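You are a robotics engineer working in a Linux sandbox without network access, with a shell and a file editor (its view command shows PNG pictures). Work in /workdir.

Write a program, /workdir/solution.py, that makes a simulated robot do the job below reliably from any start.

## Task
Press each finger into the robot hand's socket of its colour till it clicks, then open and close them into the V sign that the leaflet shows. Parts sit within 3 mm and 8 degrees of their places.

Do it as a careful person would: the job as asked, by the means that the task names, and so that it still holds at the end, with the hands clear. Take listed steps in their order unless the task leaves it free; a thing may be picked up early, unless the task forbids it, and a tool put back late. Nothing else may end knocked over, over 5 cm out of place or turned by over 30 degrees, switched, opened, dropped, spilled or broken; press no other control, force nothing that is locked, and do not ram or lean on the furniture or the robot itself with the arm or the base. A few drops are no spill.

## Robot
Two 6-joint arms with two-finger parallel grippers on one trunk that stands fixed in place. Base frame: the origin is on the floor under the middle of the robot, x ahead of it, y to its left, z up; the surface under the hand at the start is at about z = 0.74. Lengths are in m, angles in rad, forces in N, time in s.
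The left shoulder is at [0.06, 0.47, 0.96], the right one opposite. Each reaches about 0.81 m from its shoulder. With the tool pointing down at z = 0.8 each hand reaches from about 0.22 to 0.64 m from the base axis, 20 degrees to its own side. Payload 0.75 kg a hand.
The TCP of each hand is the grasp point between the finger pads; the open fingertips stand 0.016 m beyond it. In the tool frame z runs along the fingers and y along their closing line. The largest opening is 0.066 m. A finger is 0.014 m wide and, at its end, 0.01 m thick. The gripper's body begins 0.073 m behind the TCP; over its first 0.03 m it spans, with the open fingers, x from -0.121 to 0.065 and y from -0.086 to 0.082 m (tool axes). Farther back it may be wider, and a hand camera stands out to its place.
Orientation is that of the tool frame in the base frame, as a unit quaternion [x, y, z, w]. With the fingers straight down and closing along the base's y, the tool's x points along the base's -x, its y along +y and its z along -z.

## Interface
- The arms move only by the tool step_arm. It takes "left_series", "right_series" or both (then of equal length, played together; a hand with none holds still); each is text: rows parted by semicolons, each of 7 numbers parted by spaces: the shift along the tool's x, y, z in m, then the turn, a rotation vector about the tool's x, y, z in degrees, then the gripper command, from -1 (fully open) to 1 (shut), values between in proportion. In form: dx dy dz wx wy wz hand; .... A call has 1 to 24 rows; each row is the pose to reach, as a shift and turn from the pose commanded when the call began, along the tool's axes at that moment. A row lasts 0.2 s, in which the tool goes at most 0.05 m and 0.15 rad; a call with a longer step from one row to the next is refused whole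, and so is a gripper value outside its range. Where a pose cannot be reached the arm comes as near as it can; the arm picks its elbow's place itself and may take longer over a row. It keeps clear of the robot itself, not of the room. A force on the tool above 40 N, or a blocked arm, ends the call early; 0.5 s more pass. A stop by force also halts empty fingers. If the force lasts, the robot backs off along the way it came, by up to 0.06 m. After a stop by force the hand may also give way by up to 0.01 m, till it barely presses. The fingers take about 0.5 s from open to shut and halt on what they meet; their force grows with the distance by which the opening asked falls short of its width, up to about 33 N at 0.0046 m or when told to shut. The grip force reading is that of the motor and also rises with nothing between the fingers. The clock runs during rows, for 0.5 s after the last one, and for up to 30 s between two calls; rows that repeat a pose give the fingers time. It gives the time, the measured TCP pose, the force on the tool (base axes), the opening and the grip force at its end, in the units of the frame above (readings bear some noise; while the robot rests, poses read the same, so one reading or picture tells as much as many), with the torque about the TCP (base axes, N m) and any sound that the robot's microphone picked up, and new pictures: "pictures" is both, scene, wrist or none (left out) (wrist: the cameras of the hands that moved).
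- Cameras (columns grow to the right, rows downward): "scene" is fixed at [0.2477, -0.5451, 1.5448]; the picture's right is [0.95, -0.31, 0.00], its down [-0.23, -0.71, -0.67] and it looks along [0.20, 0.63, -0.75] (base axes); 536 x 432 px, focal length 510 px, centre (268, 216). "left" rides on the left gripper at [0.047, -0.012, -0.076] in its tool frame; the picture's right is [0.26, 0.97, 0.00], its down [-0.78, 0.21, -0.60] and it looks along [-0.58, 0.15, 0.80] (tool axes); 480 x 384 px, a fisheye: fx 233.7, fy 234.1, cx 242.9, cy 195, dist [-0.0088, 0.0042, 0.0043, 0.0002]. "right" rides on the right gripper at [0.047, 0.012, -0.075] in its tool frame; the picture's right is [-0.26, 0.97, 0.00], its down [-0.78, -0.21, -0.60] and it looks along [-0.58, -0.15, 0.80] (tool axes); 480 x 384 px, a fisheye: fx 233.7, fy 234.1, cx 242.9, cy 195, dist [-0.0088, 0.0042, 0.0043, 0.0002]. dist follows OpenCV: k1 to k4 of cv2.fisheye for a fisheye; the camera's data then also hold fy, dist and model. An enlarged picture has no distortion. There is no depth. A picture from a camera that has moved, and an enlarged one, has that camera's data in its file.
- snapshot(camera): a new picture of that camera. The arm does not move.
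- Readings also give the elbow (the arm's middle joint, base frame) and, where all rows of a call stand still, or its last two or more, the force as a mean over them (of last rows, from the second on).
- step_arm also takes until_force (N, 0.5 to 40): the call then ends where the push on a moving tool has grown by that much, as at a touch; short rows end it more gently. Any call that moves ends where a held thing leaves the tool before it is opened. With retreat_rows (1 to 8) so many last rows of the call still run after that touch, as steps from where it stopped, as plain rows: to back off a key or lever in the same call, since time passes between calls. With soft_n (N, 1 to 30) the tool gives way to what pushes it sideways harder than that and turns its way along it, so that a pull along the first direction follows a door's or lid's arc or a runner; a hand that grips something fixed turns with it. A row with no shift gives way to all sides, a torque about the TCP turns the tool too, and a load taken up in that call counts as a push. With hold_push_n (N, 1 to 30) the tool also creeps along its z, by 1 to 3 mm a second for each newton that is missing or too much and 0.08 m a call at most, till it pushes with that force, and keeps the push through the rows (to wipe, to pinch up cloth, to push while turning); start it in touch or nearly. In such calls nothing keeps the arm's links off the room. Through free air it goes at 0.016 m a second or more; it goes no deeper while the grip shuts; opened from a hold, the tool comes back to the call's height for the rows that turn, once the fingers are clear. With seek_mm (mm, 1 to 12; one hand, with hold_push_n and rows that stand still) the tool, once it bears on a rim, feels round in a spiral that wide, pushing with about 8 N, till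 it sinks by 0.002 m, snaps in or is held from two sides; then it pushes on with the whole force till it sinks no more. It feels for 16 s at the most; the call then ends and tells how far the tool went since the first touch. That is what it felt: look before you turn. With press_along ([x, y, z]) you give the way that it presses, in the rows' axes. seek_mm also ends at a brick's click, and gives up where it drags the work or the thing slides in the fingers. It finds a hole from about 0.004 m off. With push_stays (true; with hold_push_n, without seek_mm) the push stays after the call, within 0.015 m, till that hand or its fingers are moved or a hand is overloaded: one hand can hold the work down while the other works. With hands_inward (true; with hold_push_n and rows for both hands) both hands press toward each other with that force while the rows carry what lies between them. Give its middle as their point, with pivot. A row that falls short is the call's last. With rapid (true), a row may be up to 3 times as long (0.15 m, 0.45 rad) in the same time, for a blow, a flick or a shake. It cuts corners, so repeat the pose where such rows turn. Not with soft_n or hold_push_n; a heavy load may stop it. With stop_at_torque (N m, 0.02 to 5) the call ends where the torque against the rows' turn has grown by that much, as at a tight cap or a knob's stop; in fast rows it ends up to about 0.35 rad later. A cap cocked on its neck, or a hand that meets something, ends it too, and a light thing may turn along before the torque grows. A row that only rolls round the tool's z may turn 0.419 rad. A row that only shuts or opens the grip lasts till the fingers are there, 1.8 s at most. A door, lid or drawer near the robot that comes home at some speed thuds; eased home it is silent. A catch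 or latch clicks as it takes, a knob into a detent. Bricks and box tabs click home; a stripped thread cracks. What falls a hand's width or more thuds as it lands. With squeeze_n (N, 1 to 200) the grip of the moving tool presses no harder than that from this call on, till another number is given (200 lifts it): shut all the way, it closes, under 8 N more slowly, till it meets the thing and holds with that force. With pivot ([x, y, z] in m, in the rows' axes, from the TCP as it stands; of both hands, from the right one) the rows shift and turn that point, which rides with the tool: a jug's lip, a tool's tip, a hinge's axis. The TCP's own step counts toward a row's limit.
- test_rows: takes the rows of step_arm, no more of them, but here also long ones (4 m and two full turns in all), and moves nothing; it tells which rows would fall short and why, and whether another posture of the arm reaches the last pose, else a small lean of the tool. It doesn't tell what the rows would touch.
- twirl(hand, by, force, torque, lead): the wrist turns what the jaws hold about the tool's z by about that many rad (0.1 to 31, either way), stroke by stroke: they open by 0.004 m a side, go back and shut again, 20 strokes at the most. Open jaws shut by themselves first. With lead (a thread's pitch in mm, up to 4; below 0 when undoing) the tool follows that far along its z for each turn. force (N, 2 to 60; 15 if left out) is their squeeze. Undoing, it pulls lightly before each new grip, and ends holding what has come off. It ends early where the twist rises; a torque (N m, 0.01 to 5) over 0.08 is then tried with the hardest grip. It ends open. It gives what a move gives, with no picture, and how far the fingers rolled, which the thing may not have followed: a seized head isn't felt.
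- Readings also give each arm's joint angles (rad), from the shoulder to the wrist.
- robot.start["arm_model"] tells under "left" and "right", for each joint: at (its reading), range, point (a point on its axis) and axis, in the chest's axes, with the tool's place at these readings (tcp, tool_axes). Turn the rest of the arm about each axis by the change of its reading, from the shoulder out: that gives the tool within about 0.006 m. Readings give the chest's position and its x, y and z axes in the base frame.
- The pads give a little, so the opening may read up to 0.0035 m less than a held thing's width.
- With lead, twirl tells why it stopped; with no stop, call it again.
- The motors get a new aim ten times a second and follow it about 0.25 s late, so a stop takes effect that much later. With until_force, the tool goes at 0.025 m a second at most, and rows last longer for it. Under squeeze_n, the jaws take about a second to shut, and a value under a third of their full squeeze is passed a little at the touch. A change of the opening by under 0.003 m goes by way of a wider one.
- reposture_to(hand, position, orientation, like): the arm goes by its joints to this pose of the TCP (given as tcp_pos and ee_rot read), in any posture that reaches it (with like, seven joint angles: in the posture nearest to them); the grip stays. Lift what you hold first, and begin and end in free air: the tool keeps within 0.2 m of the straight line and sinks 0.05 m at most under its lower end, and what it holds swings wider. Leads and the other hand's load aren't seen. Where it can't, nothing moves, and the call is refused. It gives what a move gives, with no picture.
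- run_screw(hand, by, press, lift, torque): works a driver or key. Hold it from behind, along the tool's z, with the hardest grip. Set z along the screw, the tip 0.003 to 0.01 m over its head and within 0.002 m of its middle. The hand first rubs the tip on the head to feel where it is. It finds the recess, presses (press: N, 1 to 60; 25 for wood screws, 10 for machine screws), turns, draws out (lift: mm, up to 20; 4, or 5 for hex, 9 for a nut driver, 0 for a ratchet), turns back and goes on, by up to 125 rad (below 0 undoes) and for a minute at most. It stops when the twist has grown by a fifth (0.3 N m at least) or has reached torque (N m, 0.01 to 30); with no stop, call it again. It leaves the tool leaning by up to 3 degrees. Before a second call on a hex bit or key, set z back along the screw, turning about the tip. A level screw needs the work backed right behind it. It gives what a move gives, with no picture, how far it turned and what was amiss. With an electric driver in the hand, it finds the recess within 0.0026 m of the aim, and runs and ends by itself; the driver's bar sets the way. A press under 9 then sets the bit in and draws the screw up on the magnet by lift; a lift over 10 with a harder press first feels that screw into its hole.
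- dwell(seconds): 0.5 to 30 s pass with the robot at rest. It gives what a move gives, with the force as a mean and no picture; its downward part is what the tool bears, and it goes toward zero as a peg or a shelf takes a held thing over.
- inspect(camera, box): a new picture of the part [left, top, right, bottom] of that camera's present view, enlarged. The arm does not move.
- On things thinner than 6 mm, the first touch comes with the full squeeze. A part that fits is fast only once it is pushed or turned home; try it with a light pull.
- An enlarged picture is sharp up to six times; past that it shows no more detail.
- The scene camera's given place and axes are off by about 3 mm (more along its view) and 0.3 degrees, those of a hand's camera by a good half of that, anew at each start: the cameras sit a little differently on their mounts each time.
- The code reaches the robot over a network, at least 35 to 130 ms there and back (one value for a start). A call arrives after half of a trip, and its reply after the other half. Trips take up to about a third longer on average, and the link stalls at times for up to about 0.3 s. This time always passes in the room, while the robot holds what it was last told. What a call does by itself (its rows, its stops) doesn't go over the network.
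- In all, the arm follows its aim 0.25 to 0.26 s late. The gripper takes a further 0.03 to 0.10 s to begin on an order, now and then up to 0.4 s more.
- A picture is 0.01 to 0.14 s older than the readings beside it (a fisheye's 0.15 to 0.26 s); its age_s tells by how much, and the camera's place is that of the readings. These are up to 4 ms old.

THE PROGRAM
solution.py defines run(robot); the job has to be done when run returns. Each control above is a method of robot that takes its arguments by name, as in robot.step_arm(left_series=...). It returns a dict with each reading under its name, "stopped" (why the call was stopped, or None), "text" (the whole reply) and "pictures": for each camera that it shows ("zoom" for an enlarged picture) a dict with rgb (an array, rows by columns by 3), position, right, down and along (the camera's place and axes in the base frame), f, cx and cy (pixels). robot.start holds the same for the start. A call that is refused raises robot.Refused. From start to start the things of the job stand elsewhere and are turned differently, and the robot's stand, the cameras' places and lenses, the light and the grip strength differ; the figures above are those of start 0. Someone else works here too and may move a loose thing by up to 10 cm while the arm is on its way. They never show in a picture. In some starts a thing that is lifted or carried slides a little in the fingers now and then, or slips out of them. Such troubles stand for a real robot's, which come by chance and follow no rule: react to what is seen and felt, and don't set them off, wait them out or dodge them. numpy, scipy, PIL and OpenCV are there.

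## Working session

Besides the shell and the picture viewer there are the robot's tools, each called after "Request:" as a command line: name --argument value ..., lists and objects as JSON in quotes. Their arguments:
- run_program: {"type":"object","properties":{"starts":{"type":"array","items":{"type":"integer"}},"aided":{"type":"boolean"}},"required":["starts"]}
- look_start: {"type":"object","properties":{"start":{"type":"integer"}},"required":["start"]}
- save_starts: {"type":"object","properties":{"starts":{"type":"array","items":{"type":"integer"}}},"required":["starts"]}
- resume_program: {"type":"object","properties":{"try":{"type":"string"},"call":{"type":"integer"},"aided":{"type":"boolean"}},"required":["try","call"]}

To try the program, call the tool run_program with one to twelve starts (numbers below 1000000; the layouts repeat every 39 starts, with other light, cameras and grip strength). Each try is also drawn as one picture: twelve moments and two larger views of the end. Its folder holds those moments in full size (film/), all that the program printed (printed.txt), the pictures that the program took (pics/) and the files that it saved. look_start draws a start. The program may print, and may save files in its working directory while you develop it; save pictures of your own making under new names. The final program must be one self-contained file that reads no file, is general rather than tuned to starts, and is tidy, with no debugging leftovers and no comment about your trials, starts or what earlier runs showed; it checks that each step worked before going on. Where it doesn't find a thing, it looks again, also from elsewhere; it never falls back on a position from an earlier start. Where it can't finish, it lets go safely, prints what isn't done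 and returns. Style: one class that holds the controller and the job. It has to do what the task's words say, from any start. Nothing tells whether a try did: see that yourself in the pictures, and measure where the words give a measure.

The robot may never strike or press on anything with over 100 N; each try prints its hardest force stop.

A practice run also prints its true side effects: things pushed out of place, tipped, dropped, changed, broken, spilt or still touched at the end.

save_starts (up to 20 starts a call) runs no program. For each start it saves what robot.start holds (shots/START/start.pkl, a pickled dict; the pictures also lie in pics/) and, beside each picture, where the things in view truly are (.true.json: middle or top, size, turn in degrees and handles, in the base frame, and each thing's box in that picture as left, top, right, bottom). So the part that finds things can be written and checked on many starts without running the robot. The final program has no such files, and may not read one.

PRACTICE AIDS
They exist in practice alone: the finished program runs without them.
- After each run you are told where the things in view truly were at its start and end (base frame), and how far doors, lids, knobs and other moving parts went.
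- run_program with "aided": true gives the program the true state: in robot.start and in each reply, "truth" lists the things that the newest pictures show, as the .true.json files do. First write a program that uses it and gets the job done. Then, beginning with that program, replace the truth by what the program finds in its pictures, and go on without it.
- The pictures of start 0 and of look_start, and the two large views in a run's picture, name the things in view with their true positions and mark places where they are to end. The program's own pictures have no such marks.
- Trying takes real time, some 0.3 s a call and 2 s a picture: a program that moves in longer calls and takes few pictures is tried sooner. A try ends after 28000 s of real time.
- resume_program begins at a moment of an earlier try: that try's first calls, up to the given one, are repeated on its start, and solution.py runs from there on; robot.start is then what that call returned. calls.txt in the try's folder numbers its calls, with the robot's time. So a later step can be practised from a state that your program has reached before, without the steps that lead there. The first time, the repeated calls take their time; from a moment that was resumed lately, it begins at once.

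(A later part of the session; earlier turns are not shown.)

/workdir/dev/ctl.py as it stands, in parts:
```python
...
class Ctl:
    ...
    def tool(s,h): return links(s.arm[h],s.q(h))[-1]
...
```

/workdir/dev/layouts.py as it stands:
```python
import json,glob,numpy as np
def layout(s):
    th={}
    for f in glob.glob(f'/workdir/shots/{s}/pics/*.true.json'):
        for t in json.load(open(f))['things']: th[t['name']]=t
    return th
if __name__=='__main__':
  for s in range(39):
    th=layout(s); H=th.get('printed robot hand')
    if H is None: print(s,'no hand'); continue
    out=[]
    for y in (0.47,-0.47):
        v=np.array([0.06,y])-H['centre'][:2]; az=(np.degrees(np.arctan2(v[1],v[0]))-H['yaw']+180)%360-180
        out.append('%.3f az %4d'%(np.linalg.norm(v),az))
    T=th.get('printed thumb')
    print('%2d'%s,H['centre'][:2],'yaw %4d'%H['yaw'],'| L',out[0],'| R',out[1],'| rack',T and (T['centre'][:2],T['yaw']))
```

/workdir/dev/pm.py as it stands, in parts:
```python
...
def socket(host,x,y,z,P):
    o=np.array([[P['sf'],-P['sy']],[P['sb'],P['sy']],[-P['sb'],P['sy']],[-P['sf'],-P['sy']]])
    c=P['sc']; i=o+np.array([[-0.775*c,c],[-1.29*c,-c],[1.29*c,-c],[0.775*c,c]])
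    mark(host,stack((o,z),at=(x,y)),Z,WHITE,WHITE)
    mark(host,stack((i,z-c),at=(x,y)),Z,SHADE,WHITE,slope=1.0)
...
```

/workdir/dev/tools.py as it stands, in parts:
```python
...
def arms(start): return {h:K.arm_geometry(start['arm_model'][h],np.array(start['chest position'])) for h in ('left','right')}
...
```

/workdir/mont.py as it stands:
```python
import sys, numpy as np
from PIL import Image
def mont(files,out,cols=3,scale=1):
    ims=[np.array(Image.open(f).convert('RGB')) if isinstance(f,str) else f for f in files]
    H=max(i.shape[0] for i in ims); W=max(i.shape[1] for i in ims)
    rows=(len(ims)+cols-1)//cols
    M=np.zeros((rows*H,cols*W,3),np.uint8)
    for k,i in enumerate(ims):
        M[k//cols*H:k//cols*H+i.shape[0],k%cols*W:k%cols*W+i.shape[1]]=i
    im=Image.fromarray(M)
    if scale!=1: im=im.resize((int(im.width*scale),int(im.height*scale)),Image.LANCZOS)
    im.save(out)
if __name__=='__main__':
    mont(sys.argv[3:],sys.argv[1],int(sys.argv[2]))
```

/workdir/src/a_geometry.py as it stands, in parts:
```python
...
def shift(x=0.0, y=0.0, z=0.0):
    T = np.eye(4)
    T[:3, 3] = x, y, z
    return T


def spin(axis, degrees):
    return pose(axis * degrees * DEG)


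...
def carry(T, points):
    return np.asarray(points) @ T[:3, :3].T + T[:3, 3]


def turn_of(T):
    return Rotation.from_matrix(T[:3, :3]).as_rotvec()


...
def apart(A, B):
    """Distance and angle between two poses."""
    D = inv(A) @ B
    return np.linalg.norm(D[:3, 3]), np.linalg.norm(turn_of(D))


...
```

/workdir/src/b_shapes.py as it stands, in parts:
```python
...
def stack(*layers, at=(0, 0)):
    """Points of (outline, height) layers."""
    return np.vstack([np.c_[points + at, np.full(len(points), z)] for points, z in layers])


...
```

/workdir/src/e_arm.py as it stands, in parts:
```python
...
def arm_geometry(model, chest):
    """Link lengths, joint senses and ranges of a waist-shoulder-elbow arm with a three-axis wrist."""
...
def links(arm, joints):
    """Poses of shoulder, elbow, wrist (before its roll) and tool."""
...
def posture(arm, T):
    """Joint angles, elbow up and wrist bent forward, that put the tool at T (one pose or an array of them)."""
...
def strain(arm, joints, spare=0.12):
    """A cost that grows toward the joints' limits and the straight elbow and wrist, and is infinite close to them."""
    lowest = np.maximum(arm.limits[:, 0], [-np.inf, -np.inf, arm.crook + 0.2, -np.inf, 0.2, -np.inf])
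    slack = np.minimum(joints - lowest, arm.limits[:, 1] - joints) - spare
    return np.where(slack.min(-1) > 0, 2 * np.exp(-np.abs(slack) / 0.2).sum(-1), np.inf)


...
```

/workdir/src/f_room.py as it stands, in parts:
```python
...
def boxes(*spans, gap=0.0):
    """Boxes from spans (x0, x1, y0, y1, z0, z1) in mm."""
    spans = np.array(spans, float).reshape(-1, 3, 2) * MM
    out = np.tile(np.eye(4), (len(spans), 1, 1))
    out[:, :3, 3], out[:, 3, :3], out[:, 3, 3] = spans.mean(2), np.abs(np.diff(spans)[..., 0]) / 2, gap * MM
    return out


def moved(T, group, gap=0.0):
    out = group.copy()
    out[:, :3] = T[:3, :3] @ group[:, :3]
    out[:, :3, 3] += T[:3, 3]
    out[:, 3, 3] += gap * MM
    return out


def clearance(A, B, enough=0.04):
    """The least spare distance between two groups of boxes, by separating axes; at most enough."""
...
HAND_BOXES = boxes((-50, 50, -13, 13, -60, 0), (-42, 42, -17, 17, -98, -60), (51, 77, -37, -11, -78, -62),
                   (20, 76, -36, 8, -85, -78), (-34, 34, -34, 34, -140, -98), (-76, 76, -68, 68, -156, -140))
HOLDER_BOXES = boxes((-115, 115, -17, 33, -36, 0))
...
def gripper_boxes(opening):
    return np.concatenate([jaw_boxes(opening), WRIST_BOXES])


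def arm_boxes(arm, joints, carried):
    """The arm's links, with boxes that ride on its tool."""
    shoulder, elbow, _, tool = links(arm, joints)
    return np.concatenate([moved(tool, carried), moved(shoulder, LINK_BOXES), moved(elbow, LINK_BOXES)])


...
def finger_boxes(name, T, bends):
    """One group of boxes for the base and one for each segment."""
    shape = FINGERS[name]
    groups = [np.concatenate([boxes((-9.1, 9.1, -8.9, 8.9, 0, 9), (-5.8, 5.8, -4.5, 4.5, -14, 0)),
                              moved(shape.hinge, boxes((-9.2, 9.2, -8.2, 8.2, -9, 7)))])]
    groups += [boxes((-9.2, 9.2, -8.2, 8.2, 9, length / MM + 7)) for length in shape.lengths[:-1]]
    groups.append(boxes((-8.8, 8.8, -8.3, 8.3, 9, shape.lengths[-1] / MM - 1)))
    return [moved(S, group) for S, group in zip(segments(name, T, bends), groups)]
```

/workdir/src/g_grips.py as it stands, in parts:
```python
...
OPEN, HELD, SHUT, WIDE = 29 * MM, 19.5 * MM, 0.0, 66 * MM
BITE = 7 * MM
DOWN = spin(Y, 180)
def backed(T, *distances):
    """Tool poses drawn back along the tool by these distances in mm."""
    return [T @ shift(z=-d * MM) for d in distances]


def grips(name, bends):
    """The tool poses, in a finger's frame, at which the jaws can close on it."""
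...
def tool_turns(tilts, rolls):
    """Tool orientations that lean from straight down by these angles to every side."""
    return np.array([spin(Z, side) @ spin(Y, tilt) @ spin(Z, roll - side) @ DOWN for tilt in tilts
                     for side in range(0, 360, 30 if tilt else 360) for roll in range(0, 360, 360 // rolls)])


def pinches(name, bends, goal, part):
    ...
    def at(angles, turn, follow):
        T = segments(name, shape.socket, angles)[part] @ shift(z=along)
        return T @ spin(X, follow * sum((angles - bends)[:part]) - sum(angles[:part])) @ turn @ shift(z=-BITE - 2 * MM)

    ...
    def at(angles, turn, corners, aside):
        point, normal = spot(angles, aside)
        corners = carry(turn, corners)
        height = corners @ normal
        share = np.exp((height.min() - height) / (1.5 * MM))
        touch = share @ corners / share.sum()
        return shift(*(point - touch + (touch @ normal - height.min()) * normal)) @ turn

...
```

```bash
cd /workdir; sed -i 's/boxes((-9.1, 9.1, -8.9, 8.9, 0, 9)/boxes((-8, 8, -8.9, 8.9, 0, 8.7)/' src/f_room.py; sed -i 's/^BITE = 7 \* MM/BITE = 8 * MM/; s/shift(z=-BITE - 2 \* MM)/shift(z=-BITE - MM)/' src/g_grips.py
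cat > src/m_job.py <<'E'


# ---------------------------------------------------------------- the job

TABLE = 0.74
SIDES = ("left", "right")
OTHER = {"left": "right", "right": "left"}
SIGN = {"red": (0, 0), "yellow": (0, 0), "blue": (86, 86), "green": (86, 86), "orange": (86,)}


class Setback(Exception):
    """A step did not work out."""


def cheapest(options, judge, count=1, patience=400):
    """The count options with the least sum of their own cost and judge(option), which is put into their total."""
    found = []
    for option in sorted(options, key=lambda o: o.cost)[:patience]:
        if not np.isfinite(option.cost) or len(found) >= count and option.cost > found[count - 1].total:
            break
        option.total = option.cost + judge(option)
        if np.isfinite(option.total):
            found = sorted(found + [option], key=lambda o: o.total)
    return found[:count]


class Job:
    def __init__(self, robot):
        self.robot, self.now = robot, robot.start
        self.arms = {side: arm_geometry(self.now["arm_model"][side], np.array(self.now["chest position"])) for side in SIDES}
        self.lead = {side: np.zeros(6) for side in SIDES}
        self.opening = {side: WIDE for side in SIDES}
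        self.frames = {"table": np.eye(4)}
        self.fingers = {}
        self.room = None
E
cat > src/p_plan.py <<'E'

    # ------------------------------------------------------------ what is where

    def joints(self, side):
        return np.array(self.now[side + "_joint angles"])[self.arms[side].real]

    def frame(self, name):
        """The pose of the hand, the holder, the table or an arm's tool."""
        return links(self.arms[name], self.joints(name))[-1] if name in SIDES else self.frames[name]

    def place_of(self, name):
        return self.frame(self.fingers[name].on) @ self.fingers[name].T

    def fence_in(self):
        """Keeps the arms off the table, what lies beside the work and the leaflets that lean behind it."""
        corners = np.array(list(itertools.product((-1, 1), (-1, 1), (0,))))
        xy = np.vstack([carry(self.frames["hand"], corners * [0.07, 0.062, 0]),
                        carry(self.frames["holder"], corners * [0.115, 0.025, 0] + [0, 0.008, 0])]) / MM
        right, left = xy[:, 1].min() - 70, xy[:, 1].max() + 70
        leaflet = moved(shift(xy[:, 0].max() * MM + 0.01, 0, TABLE) @ spin(Y, 17), boxes((0, 300, -900, 900, 0, 300)))
        self.room = np.concatenate([leaflet, moved(shift(z=TABLE), boxes(
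            (-300, 900, -900, 900, -100, 0), (230, 900, left, 900, 0, 80), (230, 900, -900, right, 0, 90)))])

    def load(self, side):
        """Boxes of the finger that an arm holds, in its tool's frame."""
        return [group for name, f in self.fingers.items() if f.on == side for group in finger_boxes(name, f.T, f.bends)]

    def obstacles(self, without=None, near=(), gap=8):
        """Boxes of all that stands on the table. Things get a gap in mm, unless a camera has them near."""
        groups = [self.room] + [moved(self.frames[name], shape, gap * (name not in near))
                                for name, shape in (("hand", HAND_BOXES), ("holder", HOLDER_BOXES))]
        for name, f in self.fingers.items():
            if name != without and f.on not in SIDES:
                groups.append(moved(self.frame(f.on), np.concatenate(finger_boxes(name, f.T, f.bends)), gap * (f.on not in near)))
        return np.concatenate(groups)

    # ------------------------------------------------------------ planning

    def effort(self, side, poses):
        """The arm's strain over runs of tool poses (... x steps x 4 x 4); infinite where it can't go through them."""
        joints = posture(self.arms[side], np.asarray(poses))
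        jumps = np.abs(np.diff(joints, axis=-2)).max((-1, -2), initial=0) > 1.2
        return np.where(jumps, np.inf, strain(self.arms[side], joints).max(-1))

    def tightness(self, side, stages, obstacles):
        """A cost for how close the arm comes to obstacles in stages of (tool pose, boxes on the tool)."""
        arm, gap = self.arms[side], 20 * MM
        for T, carried in stages:
            gap = clearance(arm_boxes(arm, posture(arm, T), carried), obstacles, gap)
            if gap < 1.5 * MM:
                return np.inf
        return 6 * MM / gap - 0.3

    def pick_plans(self, name, side, count):
        finger, place = self.fingers[name], self.place_of(name)
        obstacles = self.obstacles(name, near=[finger.on])
        options = []
        for grip in grips(name, finger.bends):
            T = place @ grip.T
            stages = [(T, OPEN), *[(B, OPEN) for B in backed(T, 30, 70)], (shift(z=0.04) @ T, HELD)]
            options.append(SimpleNamespace(side=side, grip=grip, stages=stages,
                                           cost=grip.cost + self.effort(side, [T for T, _ in stages])))
        return cheapest(options, lambda o: self.tightness(side, [(T, gripper_boxes(w)) for T, w in o.stages], obstacles), count)

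    def press_plans(self, name, side, count, choices=None):
        seat = self.frames["hand"] @ FINGERS[name].socket
        obstacles = self.obstacles(name, near=["hand"])
        options = []
        for grip in choices or grips(name, self.fingers[name].bends):
            T = seat @ grip.T
            stages = [(T, OPEN), *[(B, OPEN) for B in backed(T, 25, 55)], *[(shift(z=up) @ T, HELD) for up in (0.025, 0.06)]]
            if grip.presses:
                options.append(SimpleNamespace(side=side, grip=grip, stages=stages,
                                               cost=grip.cost + self.effort(side, [T for T, _ in stages])))
        return cheapest(options, lambda o: self.tightness(side, [(T, gripper_boxes(w)) for T, w in o.stages], obstacles), count)

    def pass_plan(self, gives, takes):
        """The best pair of grips for passing a finger from arm to arm, with the finger's pose at their meeting."""
        def crowding(pair):
            gap, A, B = 20 * MM, pair.give.grip.T, pair.take.grip.T
            for a, b in [(A, B), (A, *backed(B, 25)), (*backed(A, 25), B), (A, *backed(B, 60)), (*backed(A, 60), B)]:
                gap = clearance(moved(a, gripper_boxes(OPEN)), moved(b, gripper_boxes(OPEN)), gap)
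                if gap < 5 * MM:
                    return np.inf
            return 12 * MM / gap - 0.6

        def meeting(pair):
            sides, holds = (pair.give.side, pair.take.side), (pair.give.grip.T, pair.take.grip.T)
            places = MEETINGS @ inv(holds[1])
            cost = sum(self.effort(side, np.stack(backed(places @ G, 0, 70), 1)) for side, G in zip(sides, holds))
            cost = cost + np.linalg.norm(MEETINGS[:, :3, 3] - [0.38, 0, 0.98], axis=1) / 0.2

            def judge(option):
                A, B = [arm_boxes(self.arms[side], posture(self.arms[side], option.T @ G), gripper_boxes(OPEN))
                        for side, G in zip(sides, holds)]
                if min(clearance(A[-2:], B), clearance(A, B[-2:])) < 0.02:
                    return np.inf
                return sum(self.tightness(side, [(T, gripper_boxes(OPEN)) for T in backed(option.T @ G, 0, 70)], obstacles)
                           for side, G in zip(sides, holds))

            best = cheapest([SimpleNamespace(T=places[i], cost=cost[i]) for i in np.argsort(cost)[:150]], judge)
            pair.place = best[0].T if best else None
            return best[0].total if best else np.inf

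        obstacles = self.obstacles(gap=35)
        pairs = cheapest([SimpleNamespace(give=a, take=b, cost=a.total + b.total) for a in gives for b in takes], crowding, 5, 3000)
        for pair in pairs:
            pair.cost = pair.total
        return cheapest(pairs, meeting)

    def fetch_plan(self, name):
        """How to bring a finger that stands or lies somewhere into its socket: with one arm, or else with both."""
        picks = {side: self.pick_plans(name, side, 70) for side in SIDES}
        plans = [SimpleNamespace(give=pick, take=None, total=pick.total + press.total - pick.grip.cost)
                 for side in SIDES for pick in picks[side] for press in self.press_plans(name, side, 1, [pick.grip])]
        if not plans or min(plan.total for plan in plans) > 4:
            for side in SIDES:
                if picks[side]:
                    plans += self.pass_plan(picks[side], self.press_plans(name, OTHER[side], 40))
        return min(plans, key=lambda plan: plan.total, default=None)

    def stroke_plan(self, name, strokes):
        """The best of these strokes on a seated finger, with the arm to make it."""
        hand, bends = self.frames["hand"], self.fingers[name].bends
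        obstacles = self.obstacles(name, near=["hand"])

        def judge(option):
            stroke, carried = option.stroke, gripper_boxes(option.stroke.opening)
            for angles, T, touching in option.steps:
                parts = finger_boxes(name, hand @ FINGERS[name].socket, angles)
                slack = (-3.5 if stroke.away else 1.5) if touching else 2
                if clearance(moved(T, carried), np.concatenate(parts), 3 * MM) < slack * MM:
                    return np.inf
                if touching and not stroke.away and clearance(
                        moved(T, gripper_boxes(12 * MM)), np.concatenate(parts[:stroke.part]), 3 * MM) < 2 * MM:
                    return np.inf
            return self.tightness(option.side, [(T, carried) for _, T, _ in option.steps], obstacles)

        options = []
        for stroke in strokes:
            steps = [(angles, hand @ T, touching) for angles, T, touching in stroke_steps(stroke, bends)]
            for side in SIDES:
                options.append(SimpleNamespace(side=side, stroke=stroke, steps=steps,
                                               cost=stroke.cost + self.effort(side, [T for _, T, _ in steps])))
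        return cheapest(options, judge, patience=3000)
E
cat >> src/g_grips.py <<'E'


def stand_off(stroke, angles):
    """The tool poses that lead away from a stroke's touch: just clear of the finger, then farther back."""
    T = stroke.at(angles)
    if stroke.away:
        T = shift(*8 * MM * stroke.away(angles)) @ T
    return backed(T, 0, 25, 55)


def stroke_steps(stroke, bends):
    """Bends, tool pose and whether they touch, at some moments of a stroke."""
    middle = [(angles, stroke.at(angles), True) for angles in np.linspace(bends, stroke.goal, 4)]
    return ([(bends, T, False) for T in stand_off(stroke, bends)[::-1]] + middle
            + [(stroke.goal, T, False) for T in stand_off(stroke, stroke.goal)])


MEETINGS = np.array([shift(*at) for at in itertools.product((0.33, 0.38, 0.43), (-0.12, -0.06, 0, 0.06, 0.12), (0.92, 0.98, 1.04, 1.1))]
                    )[:, None] @ tool_turns((0, 25, 50, 75), 12)
MEETINGS = MEETINGS.reshape(-1, 4, 4)
E
cat > dev/off.py <<'E'
"offline world from truth"
import glob as _g, sys
sys.path.insert(0,'/workdir/dev'); sys.path.insert(0,'/workdir')
exec(compile(''.join(open(f).read() for f in sorted(_g.glob('/workdir/src/*.py'))),'SOL','exec'))
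import pickle,time
from layouts import layout
from mont import mont
np.set_printoptions(precision=4, suppress=True, linewidth=170)
def pr(T): return '(%s mm, %s deg)'%(np.round(T[:3,3]*1000,1),np.round(np.degrees(turn_of(T)),1))
def truth_frames(th):
    H=th['printed robot hand']; T=th['printed thumb']
    return shift(*H['centre'][:2],0.896)@spin(Z,H['yaw']), shift(*T['centre'][:2],0.776)@spin(Z,T['yaw'])
def world(s):
    j=Job(SimpleNamespace(start=pickle.load(open(f'/workdir/shots/{s}/start.pkl','rb'))))
    j.frames['hand'],j.frames['holder']=truth_frames(layout(s))
    for n,f in FINGERS.items():
        c=n in('blue','yellow')
        j.fingers[n]=SimpleNamespace(on='holder',T=f.slot@spin(X,3*c),bends=np.full(len(f.lengths),85.*c))
    j.fence_in(); return j
def tilt(T): return int(round(np.degrees(np.arccos(np.clip(-T[2,2],-1,1)))))
def gs(o): return '%s %s%d%s t%d'%(o.side[0].upper(),o.grip.kind[0],o.grip.part,'x' if o.grip.sideways else 'y',tilt(o.stages[0][0]))
E
cat > tmp/t4.py <<'E'
import sys; sys.path.insert(0,'/workdir/dev')
from off import *
order=sys.argv[1].split(',')
for s in eval(sys.argv[2]):
    j=world(s); out=[]; t=time.time()
    for n in order:
        p=j.fetch_plan(n)
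        out.append('%s NONE'%n[0] if p is None else '%s %.1f %s%s'%(n[0],p.total,gs(p.give),'>'+gs(p.take) if p.take else ''))
        j.fingers[n].on='hand'; j.fingers[n].T=FINGERS[n].socket
    print('%2d'%s,' | '.join('%-26s'%o for o in out),'%.0fs'%(time.time()-t),flush=True)
E
export OMP_NUM_THREADS=1 OPENBLAS_NUM_THREADS=1
python3 tmp/t4.py orange,blue,yellow,green,red 'range(0,20)' > tmp/o1.txt 2>&1 & python3 tmp/t4.py orange,blue,yellow,green,red 'range(20,39)' > tmp/o2.txt 2>&1; wait; cat tmp/o1.txt tmp/o2.txt
```

```text
 0 o NONE                     | b 3.0 R k1x t20>L k0x t70  | y 3.7 R k1x t19>L k0x t70  | g 3.2 R e2x t21>L k1x t90  | r 2.9 R e2x t23>L k1x t90  15s
 1 o NONE                     | b 3.4 R k1x t68>L k0x t13  | y NONE                     | g 3.0 R k1x t70            | r 2.5 R k1x t61            7s
 2 o 4.9 R e1x t50>L k0x t60  | b 3.3 R k1x t20>L k0x t70  | y 3.6 R k1x t19>L k0x t70  | g 2.9 R e2x t21>L k1x t90  | r 2.6 R e2x t23>L k1x t90  17s
 3 o NONE                     | b NONE                     | y 2.1 R k1x t29>L k0x t60  | g 1.4 R k1x t41            | r 1.6 R k1x t51            9s
 4 o 5.5 R e1x t10            | b 3.0 R k0x t15            | y 2.6 R k1x t48>L k0x t60  | g 1.0 R k1x t7             | r 3.1 R e2x t23>L k1x t90  16s
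 5 o NONE                     | b 3.1 R k1x t49>L k0x t31  | y 3.2 R k1x t48>L k0x t31  | g 3.4 R e2x t31>L k1x t80  | r NONE                     28s
 6 o 7.3 R e1x t40>L k0x t60  | b 3.3 R k0x t19            | y 2.5 R k1x t48>L k0x t21  | g 3.2 R e2x t21>L k1x t90  | r 3.4 R e2x t12>L k1x t90  29s
 7 o 3.0 R e1x t50            | b 5.1 L k0x t34            | y NONE                     | g 2.3 R s1y t43            | r 1.9 R s1y t42            16s
 8 o NONE                     | b 3.2 R k0x t44            | y 2.7 R k1x t48>L k0x t21  | g 1.5 R k1x t41            | r 2.1 R k1x t41            17s
 9 o 5.6 L e1x t30            | b 2.5 L k0x t9             | y NONE                     | g 4.6 R e2x t12>L k1x t80  | r 3.7 R e2x t16>L k1x t80  27s
10 o 5.6 R e1x t40>L k0x t60  | b 2.6 R k0x t11            | y 3.2 R k1x t39>L k0x t60  | g 1.7 R k1x t21            | r 3.1 R e2x t16>L k1x t90  36s
11 o 5.2 L e1x t30            | b 2.4 L k0x t15            | y 2.5 R k1x t29>L k0x t60  | g 2.8 R e2x t21>L k1x t90  | r 3.1 R e2x t23>L k1x t90  23s
12 o 3.4 R e1x t10>L k0x t80  | b NONE                     | y 5.9 R k1x t78>L k0x t7   | g 1.5 L k1x t31            | r 1.4 L k1x t32            10s
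13 o 8.3 L e1x t30            | b 3.5 L k0x t9             | y 2.5 R k1x t48>L k0x t21  | g 2.8 R e2x t31>L k1x t80  | r 2.8 R e2x t23>L k1x t90  17s
14 o NONE                     | b 2.9 R k0x t34            | y NONE                     | g 1.1 R k1x t31            | r 1.2 R k1x t41            8s
15 o NONE                     | b 3.4 R k1x t39>L k0x t70  | y 3.0 R k1x t48>L k0x t60  | g 3.0 R e2x t21>L k1x t90  | r 2.8 R e2x t12>L k1x t90  18s
16 o 5.3 L e1x t20            | b 3.0 L k0x t19            | y 2.3 R k1x t39>L k0x t60  | g 2.6 R e2x t21>L k1x t90  | r 2.9 L s1y t8             13s
17 o NONE                     | b 3.0 R k1x t20>L k0x t70  | y 3.3 R k1x t19>L k0x t70  | g 3.0 R e2x t21>L k1x t90  | r 2.8 R e2x t23>L k1x t90  12s
18 o 4.2 R e1x t10            | b NONE                     | y 3.4 R k1x t48>L k0x t60  | g 1.0 R k1x t7             | r 4.0 R e2y t22>L k1x t100 11s
19 o NONE                     | b 4.7 L k1x t39>R k0x t50  | y 2.9 R k1x t39>L k0x t60  | g 4.3 R e2x t31>L k1x t80  | r 3.4 R e2x t32>L k1x t80  25s
20 o NONE                     | b 3.3 R k0x t34            | y 3.7 R k1x t11>L k0x t60  | g 2.8 R k1x t31            | r 1.9 R k1x t61            9s
21 o 3.3 R e1x t40            | b 3.3 R k1x t68>L k0x t13  | y NONE                     | g 4.4 R e2x t12>L k1x t80  | r 3.1 R s1y t42            11s
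22 o NONE                     | b 3.9 R k1x t11>L k0x t70  | y 2.2 R k1x t29>L k0x t60  | g 0.9 R k1x t31            | r 1.0 R k1x t32            14s
23 o 3.3 R e1x t0>L k0x t80   | b 2.7 L k0x t24            | y NONE                     | g 4.3 R e2x t12>L k1x t80  | r 3.2 R e2x t23>L k1x t80  19s
24 o NONE                     | b NONE                     | y 2.3 R k1x t29>L k0x t60  | g 2.6 R e2x t21>L k1x t90  | r 2.8 R e2x t32>L k1x t90  31s
25 o 3.3 R e1x t0>L k0x t80   | b 3.6 L k0x t34            | y 3.1 R k1x t68>L k0x t12  | g 4.3 R e2x t12>L k1x t80  | r 3.4 R e2x t16>L k1x t80  27s
26 o NONE                     | b 3.4 R k0x t44            | y 2.5 R k1x t48>L k0x t21  | g 1.2 R k1x t60            | r 3.3 R k1x t70            14s
27 o 3.0 R e1x t20            | b 6.8 R k1x t78>L k0x t8   | y NONE                     | g 6.4 R e2y t17>L s1y t53  | r 3.6 R k1x t16            20s
28 o NONE                     | b 3.3 R k1x t20>L k0x t70  | y 4.1 R k1x t19>L k0x t70  | g 3.5 R e2x t21>L k1x t90  | r 2.4 R k1x t32            21s
29 o NONE                     | b 2.9 R k0x t34            | y 2.6 R k1x t48>L k0x t31  | g 1.2 R k1x t41            | r 1.2 R k1x t61            17s
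30 o NONE                     | b 3.3 R k1x t20>L k0x t70  | y 4.1 R k1x t19>L k0x t70  | g 3.3 R e2x t7>L k1x t90   | r 3.1 R e2x t23>L k1x t90  32s
31 o NONE                     | b 5.0 L k1x t58>R k0x t50  | y 4.3 R k1x t68>L k0x t12  | g NONE                     | r 3.6 R e2x t16>L k1x t80  15s
32 o NONE                     | b 2.9 R k0x t24            | y 4.9 R k1x t48>L k0x t31  | g 2.4 R k1x t60            | r 4.7 R e2x t12>L k1x t80  12s
33 o NONE                     | b 3.7 L k0x t24            | y 2.4 R k1x t58>L k0x t21  | g 3.6 L k1x t50            | r 1.8 L k1x t51            12s
34 o 4.9 R e1x t40            | b 4.0 R k1x t68>L k0x t13  | y 2.7 R k1x t68>L k0x t12  | g 4.6 R e2x t12>L k1x t80  | r 3.2 R e2x t23>L k1x t80  18s
35 o 3.0 R e1x t20            | b 3.4 R k1x t68>L k0x t13  | y NONE                     | g 4.6 R e2x t12>L k1x t80  | r 2.0 R s1y t32            11s
36 o 4.2 R e1x t20>L k0x t80  | b 7.3 R k1x t78>L k0x t8   | y NONE                     | g 4.6 R e2x t12>L k1x t80  | r 3.6 R e2x t16>L k1x t80  16s
37 o NONE                     | b 3.0 L k0x t15            | y 5.2 R k1x t78>L k0x t7   | g 3.5 L k1x t41            | r 1.7 L k1x t41            9s
38 o NONE                     | b 3.5 L k1x t29>R k0x t60  | y NONE                     | g NONE                     | r 4.3 L e2y t28>R k1x t100 14s
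```

```bash
cd /workdir; python3 - <<'E'
s=open('src/p_plan.py').read()
a=s.index('    def pick_plans'); b=s.index('    def stroke_plan')
s=s[:a]+'''    def rate(self, side, choices, stages, obstacles):
        """The grips with which an arm gets through stages(grip), a list of (tool pose, opening), best first."""
        options = [SimpleNamespace(side=side, grip=grip, stages=stages(grip)) for grip in choices]
        for option in options:
            option.cost = option.grip.cost / 2 + self.effort(side, [T for T, _ in option.stages])
        return cheapest(options, lambda o: self.tightness(side, [(T, gripper_boxes(w)) for T, w in o.stages], obstacles), 200)

    def picks(self, name, side, choices):
        """Ways to take a finger from where it is."""
        def stages(grip):
            T = self.place_of(name) @ grip.T
            return [*[(B, OPEN) for B in backed(T, 0, 30, 70)], (shift(z=0.04) @ T, HELD)]

        return self.rate(side, choices, stages, self.obstacles(name, near=[self.fingers[name].on]))

    def places(self, name, side, choices):
        """Ways to set a finger into its socket. A grip that can't press it home costs a second one."""
        def stages(grip):
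            T = self.frames["hand"] @ FINGERS[name].socket @ grip.T
            return [*[(B, OPEN) for B in backed(T, 0, 25, 55)], *[(shift(z=up) @ T, HELD) for up in (0.025, 0.06)]]

        options = self.rate(side, choices, stages, self.obstacles(name, near=["hand"]))
        for option in options:
            option.total += 1.5 * (not option.grip.presses) + 0.5 * (1 + option.stages[0][0][2, 2])
        return sorted(options, key=lambda o: o.total)

    def passes(self, gives, takes):
        """The best pair of grips for passing a finger from arm to arm, with the finger's pose at their meeting."""
        def judge(pair):
            gap, A, B = 20 * MM, pair.give.grip.T, pair.take.grip.T
            for a, b in [(A, B), (A, *backed(B, 25)), (*backed(A, 25), B), (A, *backed(B, 60)), (*backed(A, 60), B)]:
                gap = clearance(moved(a, gripper_boxes(OPEN)), moved(b, gripper_boxes(OPEN)), gap)
                if gap < 5 * MM:
                    return np.inf
            holds, places = ((pair.give.side, A), (pair.take.side, B)), MEETINGS @ inv(B)
            cost = sum(self.effort(side, np.stack(backed(places @ G, 0, 70), 1)) for side, G in holds)
            cost += np.linalg.norm(MEETINGS[:, :3, 3] - [0.38, 0, 0.98], axis=1) / 0.3
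            best = cheapest([SimpleNamespace(T=places[i], cost=cost[i]) for i in np.argsort(cost)[:150]],
                            lambda option: crowding(option.T, holds))
            pair.place = best[0].T if best else None
            return max(best[0].total + 12 * MM / gap - 1.5, 0) if best else np.inf

        def crowding(T, holds):
            A, B = [arm_boxes(self.arms[side], posture(self.arms[side], T @ G), gripper_boxes(OPEN)) for side, G in holds]
            if min(clearance(A[-2:], B), clearance(A, B[-2:])) < 0.02:
                return np.inf
            return sum(self.tightness(side, [(B, gripper_boxes(OPEN)) for B in backed(T @ G, 0, 70)], obstacles)
                       for side, G in holds)

        obstacles = self.obstacles(gap=35)
        return cheapest([SimpleNamespace(give=a, take=b, cost=a.total + b.total + 2) for a in gives for b in takes
                         if a.grip.T[:3, 2] @ b.grip.T[:3, 2] < 0.7 and apart(a.grip.T, b.grip.T)[0] > 20 * MM], judge)

    def fetch_plan(self, name):
        """How to bring a finger that stands or lies somewhere into its socket: with one arm, or else with both."""
        choices = grips(name, self.fingers[name].bends)
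        picks, places = [{side: ways(name, side, choices) for side in SIDES} for ways in (self.picks, self.places)]
        plans = [SimpleNamespace(give=a, take=b, total=a.total + b.total)
                 for side in SIDES for a in picks[side] for b in places[side] if a.grip is b.grip]
        if min((plan.total for plan in plans), default=np.inf) > 3.5:
            for side in SIDES:
                plans += self.passes(picks[side], places[OTHER[side]])
        return min(plans, key=lambda plan: plan.total, default=None)

'''+s[b:]
s=s.replace('cheapest(options, judge, patience=3000)','cheapest(options, judge)')
open('src/p_plan.py','w').write(s)
s=open('src/m_job.py').read()
s=s.replace('count=1, patience=400','count=1').replace('[:patience]','')
open('src/m_job.py','w').write(s)
s=open('dev/off.py').read()
s=s.replace("tilt(o.stages[0][0]))","stilt(o.grip))+('' if o.grip.presses else '*')").replace("def gs(","""def stilt(g):
    z=g.T[:3,2]; return int(round(np.degrees(np.arctan2(z[1] if g.sideways else -z[0],-z[2])))) 
def gs(""")
open('dev/off.py','w').write(s)
E
sed -i "s/'>'+gs(p.take) if p.take else ''/'>'+gs(p.take) if p.take.side!=p.give.side else ''/; s/%-26s/%-29s/" tmp/t4.py
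export OMP_NUM_THREADS=1 OPENBLAS_NUM_THREADS=1
python3 tmp/t4.py blue,yellow,green,orange,red 'range(0,20)' > tmp/o1.txt 2>&1 & python3 tmp/t4.py blue,yellow,green,orange,red 'range(20,39)' > tmp/o2.txt 2>&1; wait; cat tmp/o1.txt tmp/o2.txt
```

```text
 0 b 4.3 R k1x t15*>L k0x t-70   | y 5.3 R k1x t15*>L k0x t-70   | g 5.1 R e2y t-17*>L k1x t-90  | o NONE                        | r 3.9 R e2x t20*>L k1x t-90   21s
 1 b 4.4 R k1x t65*>L k0x t-10   | y 5.6 R k1x t45*              | g 7.1 R e2x t10*>L k1x t80    | o NONE                        | r 2.8 R k1x t61               13s
 2 b 4.6 R k1x t15*>L k0x t-70   | y 5.2 R k1x t15*>L k0x t-70   | g 4.5 R e2y t-37*>L k1x t-100 | o 6.0 R e1x t0>L k0x t0       | r 3.7 R e2x t20*>L k1x t-90   30s
 3 b 5.2 L k1x t35*              | y 3.2 R k1x t35*              | g 5.1 R e2y t3*>L k1x t-90    | o NONE                        | r 1.8 R k1x t51               23s
 4 b 3.0 R k0x t10               | y 4.0 R k1x t45*>L k0x t-30   | g 3.1 R s1y t-7               | o NONE                        | r 4.1 R s1y t-8               25s
 5 b 4.2 R k1x t45*>L k0x t-30   | y 4.6 R k1x t45*>L k0x t-30   | g 5.3 R e2y t13*>L k1x t-100  | o NONE                        | r 5.9 R s1x t70>L e2x t-31*   15s
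 6 b 3.4 R k0x t-20              | y 3.8 R k1x t45*>L k0x t-20   | g 5.2 R e2y t-17*>L k1x t-90  | o 8.5 R e1x t0>L k0x t0       | r 4.2 R e2x t70*>L s1x t-70   35s
 7 b 4.3 L k1x t25*              | y NONE                        | g 2.4 R s1y t43               | o 2.6 R e1x t0                | r 1.9 R s1y t32               7s
 8 b 2.8 R k1x t35*              | y 4.0 R k1x t25*              | g 4.7 R e2x t40*              | o NONE                        | r 2.2 R k1x t41               11s
 9 b 2.5 L k0x t0                | y 6.6 R k1x t5*>L e2x t80*    | g 5.9 L e2y t-47*             | o NONE                        | r 3.3 L e2y t-28*             7s
10 b 2.6 R k0x t-10              | y 4.5 R k1x t35*>L k0x t-30   | g 3.2 R e2y t-37*             | o 7.0 R e1x t0>L k0x t0       | r 4.1 R e2x t-10*>L k1x t-90  30s
11 b 2.4 L k0x t10               | y 4.0 R k1x t35*>L k0x t-30   | g 4.5 R e2y t13*>L k1x t-100  | o NONE                        | r 3.9 L e2y t-28*             30s
12 b NONE                        | y 3.8 L k1x t35*              | g 4.4 L e2x t30*              | o 5.0 R e1x t0>L k0x t0       | r 1.5 L k1x t31               14s
13 b 3.6 L k0x t0                | y 3.8 R k1x t45*>L k0x t-20   | g 4.9 R e2y t3*>L k1x t-90    | o NONE                        | r 3.9 R e2x t10*>L k1x t-90   24s
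14 b 2.6 R k1x t25*              | y 3.2 R k1x t25*              | g 4.3 R e2x t40*              | o NONE                        | r 1.3 R k1x t41               6s
15 b 4.9 R k1x t25*>L k0x t-60   | y 4.7 R k1x t45*>L k0x t-60   | g 4.9 R e2y t3*>L k1x t-100   | o NONE                        | r 4.0 R e2x t0*>L k1x t-90    20s
16 b 3.0 L k0x t-20              | y 3.8 R k1x t35*>L k0x t-30   | g 4.3 R e2y t13*>L k1x t-100  | o NONE                        | r 2.9 L s1y t-8               12s
17 b 4.1 R k1x t55*>L k0x t-20   | y 5.0 R k1x t15*>L k0x t-70   | g 5.3 R e2x t20*>L k1x t-90   | o NONE                        | r 4.0 R e2x t20*>L k1x t-90   9s
18 b NONE                        | y 4.0 R k1x t5*               | g 2.7 R s1y t3                | o NONE                        | r 5.0 R e2y t42*>L k1x t-100  24s
19 b 5.9 L k1x t35*>R k0x t-50   | y 4.5 R k1x t35*>L k0x t-40   | g 6.4 R e2y t3*>L k1x t-90    | o NONE                        | r 4.2 R e2x t61*>L s1x t-61   49s
20 b 2.9 R k1x t25*              | y 5.1 R k1x t5*>L k0x t-60    | g 4.8 R e2y t23*>L k1x t-100  | o NONE                        | r 2.1 R k1x t61               23s
21 b 3.3 L k1x t15*              | y 5.7 R k1x t15*>L e2x t90*   | g 6.0 L e2y t-57*             | o 3.2 R e1x t0                | r 3.2 R s1y t42               12s
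22 b 3.1 R k0x t20               | y 3.0 R k1x t25*              | g 3.9 R e2x t30*              | o NONE                        | r 1.1 R k1x t31               30s
23 b 2.7 L k1x t25*              | y NONE                        | g 5.4 R e2y t-17*>L s1y t53   | o 4.8 R e1x t0>L k0x t0       | r 4.3 R e2x t-20*>L k1x t80   22s
24 b NONE                        | y 3.5 R k1x t45*>L k0x t-20   | g 4.4 R e2y t3*>L k1x t-100   | o NONE                        | r 3.8 R e2x t31*>L k1x t-90   27s
25 b 3.1 L k1x t35*              | y 4.6 R k1x t65*>L k0x t-10   | g 5.7 R e2y t-17*>L s1y t53   | o 4.8 R e1x t0>L k0x t0       | r 4.3 R e2y t12*>L s1y t82    10s
26 b 2.9 R k1x t35*              | y 3.3 R k1x t45*              | g 5.0 R e2y t3*>L k1x t-90    | o NONE                        | r 3.6 R k1x t70               23s
27 b 7.8 R k1x t75*>L k0x t0     | y NONE                        | g 4.5 R e2y t43*              | o 3.0 R e1x t0                | r 3.2 R e2y t32*              6s
28 b 3.8 R k1x t15*              | y 4.3 R k1x t15*              | g 5.3 R e2y t-27*>L k1x t-100 | o NONE                        | r 2.4 R k1x t31               12s
29 b 2.6 R k1x t25*              | y 3.3 R k1x t25*              | g 4.3 R e2x t40*              | o NONE                        | r 1.4 R k1x t51               16s
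30 b 4.6 R k1x t15*>L k0x t-70   | y 5.7 R k1x t15*>L k0x t-70   | g 5.1 R e2y t3*>L k1x t-90    | o NONE                        | r 4.1 R e2x t0*>L s1x t-70    13s
31 b 5.7 L k0x t40               | y 5.7 R k1x t65*>L k0x t-10   | g 7.8 R s1x t80>L e2y t43*    | o NONE                        | r 4.6 R e2x t10*>L k1x t80    9s
32 b 2.8 R k1x t45*              | y 5.8 R k1x t45*>L k0x t-30   | g 3.3 R e2y t-27*             | o NONE                        | r 5.2 R e2y t-48*             14s
33 b 3.7 L k0x t20               | y 3.8 R k1x t45*>L k0x t-20   | g 6.2 R k0x t70>L k1x t-30    | o NONE                        | r 1.9 L k1x t51               13s
34 b 3.8 L k1x t25*              | y 4.2 R k1x t65*>L k0x t-10   | g 6.5 R s1y t53>L e2y t-57*   | o 4.5 R e1x t0                | r 3.7 R s1y t52               19s
35 b 4.3 R k1x t65*>L k0x t-10   | y 6.0 R k1x t15*>L e2x t90*   | g 5.4 R e2y t43*              | o 2.8 R e1x t0                | r 2.1 R s1y t32               8s
36 b 7.6 R k0x t10>L e2x t80*    | y NONE                        | g 6.9 R e2x t10*>L k1x t80    | o 5.3 R e1x t0>L k0x t0       | r 4.6 R e2x t10*>L k1x t80    10s
37 b 2.9 L k1x t15*              | y 5.9 R k1x t15*>L e2x t90*   | g 6.0 L e2x t40*              | o 5.3 R e1x t0                | r 1.9 L k1x t41               9s
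38 b 4.5 R k0x t-20              | y NONE                        | g 6.4 R e2x t-30*             | o NONE                        | r 5.5 L e2y t-28*>R k1x t-100 10s
```

```bash
cd /workdir; cat > tmp/t5.py <<'E'
import sys; sys.path.insert(0,'/workdir/dev')
from off import *
import collections
def feas(name,where,present):
    b=np.full(len(FINGERS[name].lengths),85.*(name in('blue','yellow')))
    at=lambda n: FINGERS[n].socket if where=='hand' else FINGERS[n].slot@spin(X,3*(n in('blue','yellow')))
    obs=[HAND_BOXES,boxes((-900,900,-900,900,-300,-156))] if where=='hand' else [HOLDER_BOXES,boxes((-900,900,-900,900,-300,-36))]
    for n in present: obs+=finger_boxes(n,at(n),np.full(2,85.*(n in('blue','yellow'))))
    obs=np.concatenate(obs); out=collections.defaultdict(list)
    for g in grips(name,b):
        T=at(name)@g.T
        c=min(clearance(moved(B,gripper_boxes(OPEN)),obs) for B in backed(T,0,25,55))
        if c>1.5*MM:
            camside=int(np.sign(np.cross(g.T[:3,2],g.T[:3,0])@(X if abs(g.T[0,1])>0.7 else Y)))
            z=g.T[:3,2]; t=int(round(np.degrees(np.arctan2(z[1] if abs(g.T[0,1])>0.7 else -z[0],-z[2]))))
            out[(g.kind[0]+str(g.part)+('x' if abs(g.T[0,1])>0.7 else 'y'),camside)].append(t)
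    print('==',name,where,present)
    for k,v in out.items(): print('  ',k,sorted(v))
feas('orange','hand',[]); feas('orange','hand',['blue','yellow','green']); feas('orange','hand',['blue','yellow','green','red'])
feas('orange','rack',['blue','yellow','green','red']);feas('orange','rack',['green','red']); feas('orange','rack',['red']); feas('orange','rack',['green']); feas('orange','rack',[])
feas('yellow','rack',['green','red','orange']); feas('yellow','hand',['blue'])
E
python3 tmp/t5.py
```

```text
== orange hand []
   ('k0y', -1) [30, 40, 50, 60, 70, 80, 90]
   ('k0y', 1) [30, 40, 50, 60, 70, 80]
   ('c0y', 1) [50]
   ('c0y', -1) [80, 90, 100]
   ('e1y', 1) [-30, -20, -10, 0, 10, 20, 30, 40, 50, 60, 70, 80, 90, 100]
   ('e1y', -1) [-30, -20, -10, 0, 10, 20, 30, 40, 50, 60, 70, 80, 90, 100, 110]
   ('s1y', -1) [20, 30, 40, 50, 60, 70, 80, 90, 100]
   ('s1y', 1) [20, 30, 40, 50, 60, 70, 80, 90]
   ('e1x', 1) [-20, -10, 10, 40, 50, 60, 70, 80, 90, 100]
   ('e1x', -1) [-20, -10, 10, 40, 50, 60, 70, 80, 90, 100]
   ('s1x', 1) [80, 90]
   ('s1x', -1) [80, 90, 100]
== orange hand ['blue', 'yellow', 'green']
   ('k0y', -1) [30, 40, 50, 60, 70, 80, 90]
   ('k0y', 1) [30, 40, 50, 60, 70, 80]
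   ('c0y', 1) [50]
   ('c0y', -1) [80, 90, 100]
   ('e1y', 1) [0, 10, 20, 30, 40, 50, 60, 70, 80, 90, 100]
   ('e1y', -1) [20, 30, 40, 50, 60, 70, 80, 90, 100, 110]
   ('s1y', -1) [30, 40, 50, 60, 70, 80, 90, 100]
   ('s1y', 1) [20, 30, 40, 50, 60, 70, 80, 90]
   ('e1x', 1) [40, 50, 60, 70, 80]
   ('e1x', -1) [40, 50, 60, 70, 80]
== orange hand ['blue', 'yellow', 'green', 'red']
   ('k0y', -1) [60, 70, 80, 90]
   ('k0y', 1) [40, 50, 60, 70, 80]
   ('c0y', 1) [50]
   ('c0y', -1) [80, 90, 100]
   ('e1y', -1) [30, 40, 50, 60, 70, 80, 90, 100, 110]
   ('e1y', 1) [40, 50, 60, 70, 80, 90, 100]
   ('s1y', -1) [50, 60, 70, 80, 90, 100]
   ('s1y', 1) [40, 50, 60, 70, 80, 90]
   ('e1x', 1) [40, 50, 60, 70, 80]
   ('e1x', -1) [40, 50, 60, 70, 80]
== orange rack ['blue', 'yellow', 'green', 'red']
   ('e1y', 1) [-70, -60, -50, -40, -30, -20, -10, 0, 10, 20, 30, 40, 50, 60]
   ('e1y', -1) [-60, -50, -40, -30, -20, -10, 0, 10, 20, 30, 40, 50, 60]
   ('s1y', 1) [-50, -40, -30, -20, -10, 0, 10, 20, 30, 40, 50]
   ('s1y', -1) [-50, -40, -30, -20, -10, 0, 10, 20, 30, 40, 50]
== orange rack ['green', 'red']
   ('e1y', 1) [-80, -70, -60, -50, -40, -30, -20, -10, 0, 10, 20, 30, 40, 50, 60]
   ('e1y', -1) [-60, -50, -40, -30, -20, -10, 0, 10, 20, 30, 40, 50, 60, 70, 80]
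   ('s1y', 1) [-70, -60, -50, -40, -30, -20, -10, 0, 10, 20, 30, 40, 50]
   ('s1y', -1) [-50, -40, -30, -20, -10, 0, 10, 20, 30, 40, 50, 60, 70]
== orange rack ['red']
   ('k0y', 1) [10, 20, 30, 40, 50]
   ('k0y', -1) [10, 20, 30, 40, 50]
   ('e1y', 1) [-80, -70, -60, -50, -40, -30, -20, -10, 0, 10, 20, 30, 40, 50, 60]
   ('e1y', -1) [-60, -50, -40, -30, -20, -10, 0, 10, 20, 30, 40, 50, 60, 70, 80]
   ('s1y', 1) [-70, -60, -50, -40, -30, -20, -10, 0, 10, 20, 30, 40, 50]
   ('s1y', -1) [-50, -40, -30, -20, -10, 0, 10, 20, 30, 40, 50, 60, 70]
== orange rack ['green']
   ('k0y', 1) [-50, -40, -30, -20, -10]
   ('k0y', -1) [-50, -40, -30, -20, -10]
   ('e1y', 1) [-80, -70, -60, -50, -40, -30, -20, -10, 0, 10, 20, 30, 40, 50, 60]
   ('e1y', -1) [-60, -50, -40, -30, -20, -10, 0, 10, 20, 30, 40, 50, 60, 70, 80]
   ('s1y', 1) [-70, -60, -50, -40, -30, -20, -10, 0, 10, 20, 30, 40, 50]
   ('s1y', -1) [-50, -40, -30, -20, -10, 0, 10, 20, 30, 40, 50, 60, 70]
   ('s1x', -1) [80, 90]
   ('s1x', 1) [-90, -80]
== orange rack []
   ('k0y', 1) [-50, -40, -30, -20, -10, 0, 10, 20, 30, 40, 50]
   ('k0y', -1) [-50, -40, -30, -20, -10, 0, 10, 20, 30, 40, 50]
   ('e1y', 1) [-80, -70, -60, -50, -40, -30, -20, -10, 0, 10, 20, 30, 40, 50, 60]
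   ('e1y', -1) [-60, -50, -40, -30, -20, -10, 0, 10, 20, 30, 40, 50, 60, 70, 80]
   ('s1y', 1) [-70, -60, -50, -40, -30, -20, -10, 0, 10, 20, 30, 40, 50]
   ('s1y', -1) [-50, -40, -30, -20, -10, 0, 10, 20, 30, 40, 50, 60, 70]
   ('e1x', 1) [-100, -90, -80, -70, -60, -50, -40, -30, -20, -10, 0, 10, 20, 30, 40, 50, 60, 70]
   ('e1x', -1) [-70, -60, -50, -40, -30, -20, -10, 0, 10, 20, 30, 40, 50, 60, 70, 80, 90, 100]
   ('s1x', 1) [-90, -80, -70, -60, -50, -40, -30, -20, -10, 0, 10, 20, 30, 40, 50, 60]
   ('s1x', -1) [-60, -50, -40, -30, -20, -10, 0, 10, 20, 30, 40, 50, 60, 70, 80, 90]
== yellow rack ['green', 'red', 'orange']
   ('k0x', -1) [60, 70]
   ('k0x', 1) [-70]
   ('e2x', -1) [0, 10, 20, 30, 40, 50]
   ('e2x', 1) [0, 10, 20, 30]
   ('s1x', -1) [25, 35, 45, 55, 65, 75]
   ('s1x', 1) [25, 35, 45]
   ('k1x', -1) [5, 15, 25, 35, 45, 55, 65, 75]
   ('k1x', 1) [5, 15, 25, 35, 45]
== yellow hand ['blue']
   ('k0x', -1) [-70, -60, -50, -40, -30, -20, -10, 0, 10, 20]
   ('k0x', 1) [-70, -60, -50, -40, -30, -20, -10, 0, 10, 20]
   ('e2x', -1) [30, 40, 50, 60, 70, 80, 90, 100, 110]
   ('e2x', 1) [30, 40, 50, 60, 70, 80, 90]
   ('s1x', -1) [-65, -55, -45, -35, -25, -15, -5, 5, 15, 25, 35, 45, 55, 65, 75, 85, 95]
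   ('s1x', 1) [-65, -55, -45, -35, -25, -15, -5, 5, 15, 25, 35, 45, 55, 65, 75, 85, 95]
   ('k1x', -1) [-35, -25, -15, -5, 5, 15, 25, 35, 45, 55, 65, 75, 85, 95, 105, 115]
   ('k1x', 1) [-35, -25, -15, -5, 5, 15, 25, 35, 45, 55, 65, 75, 85, 95, 105]
```

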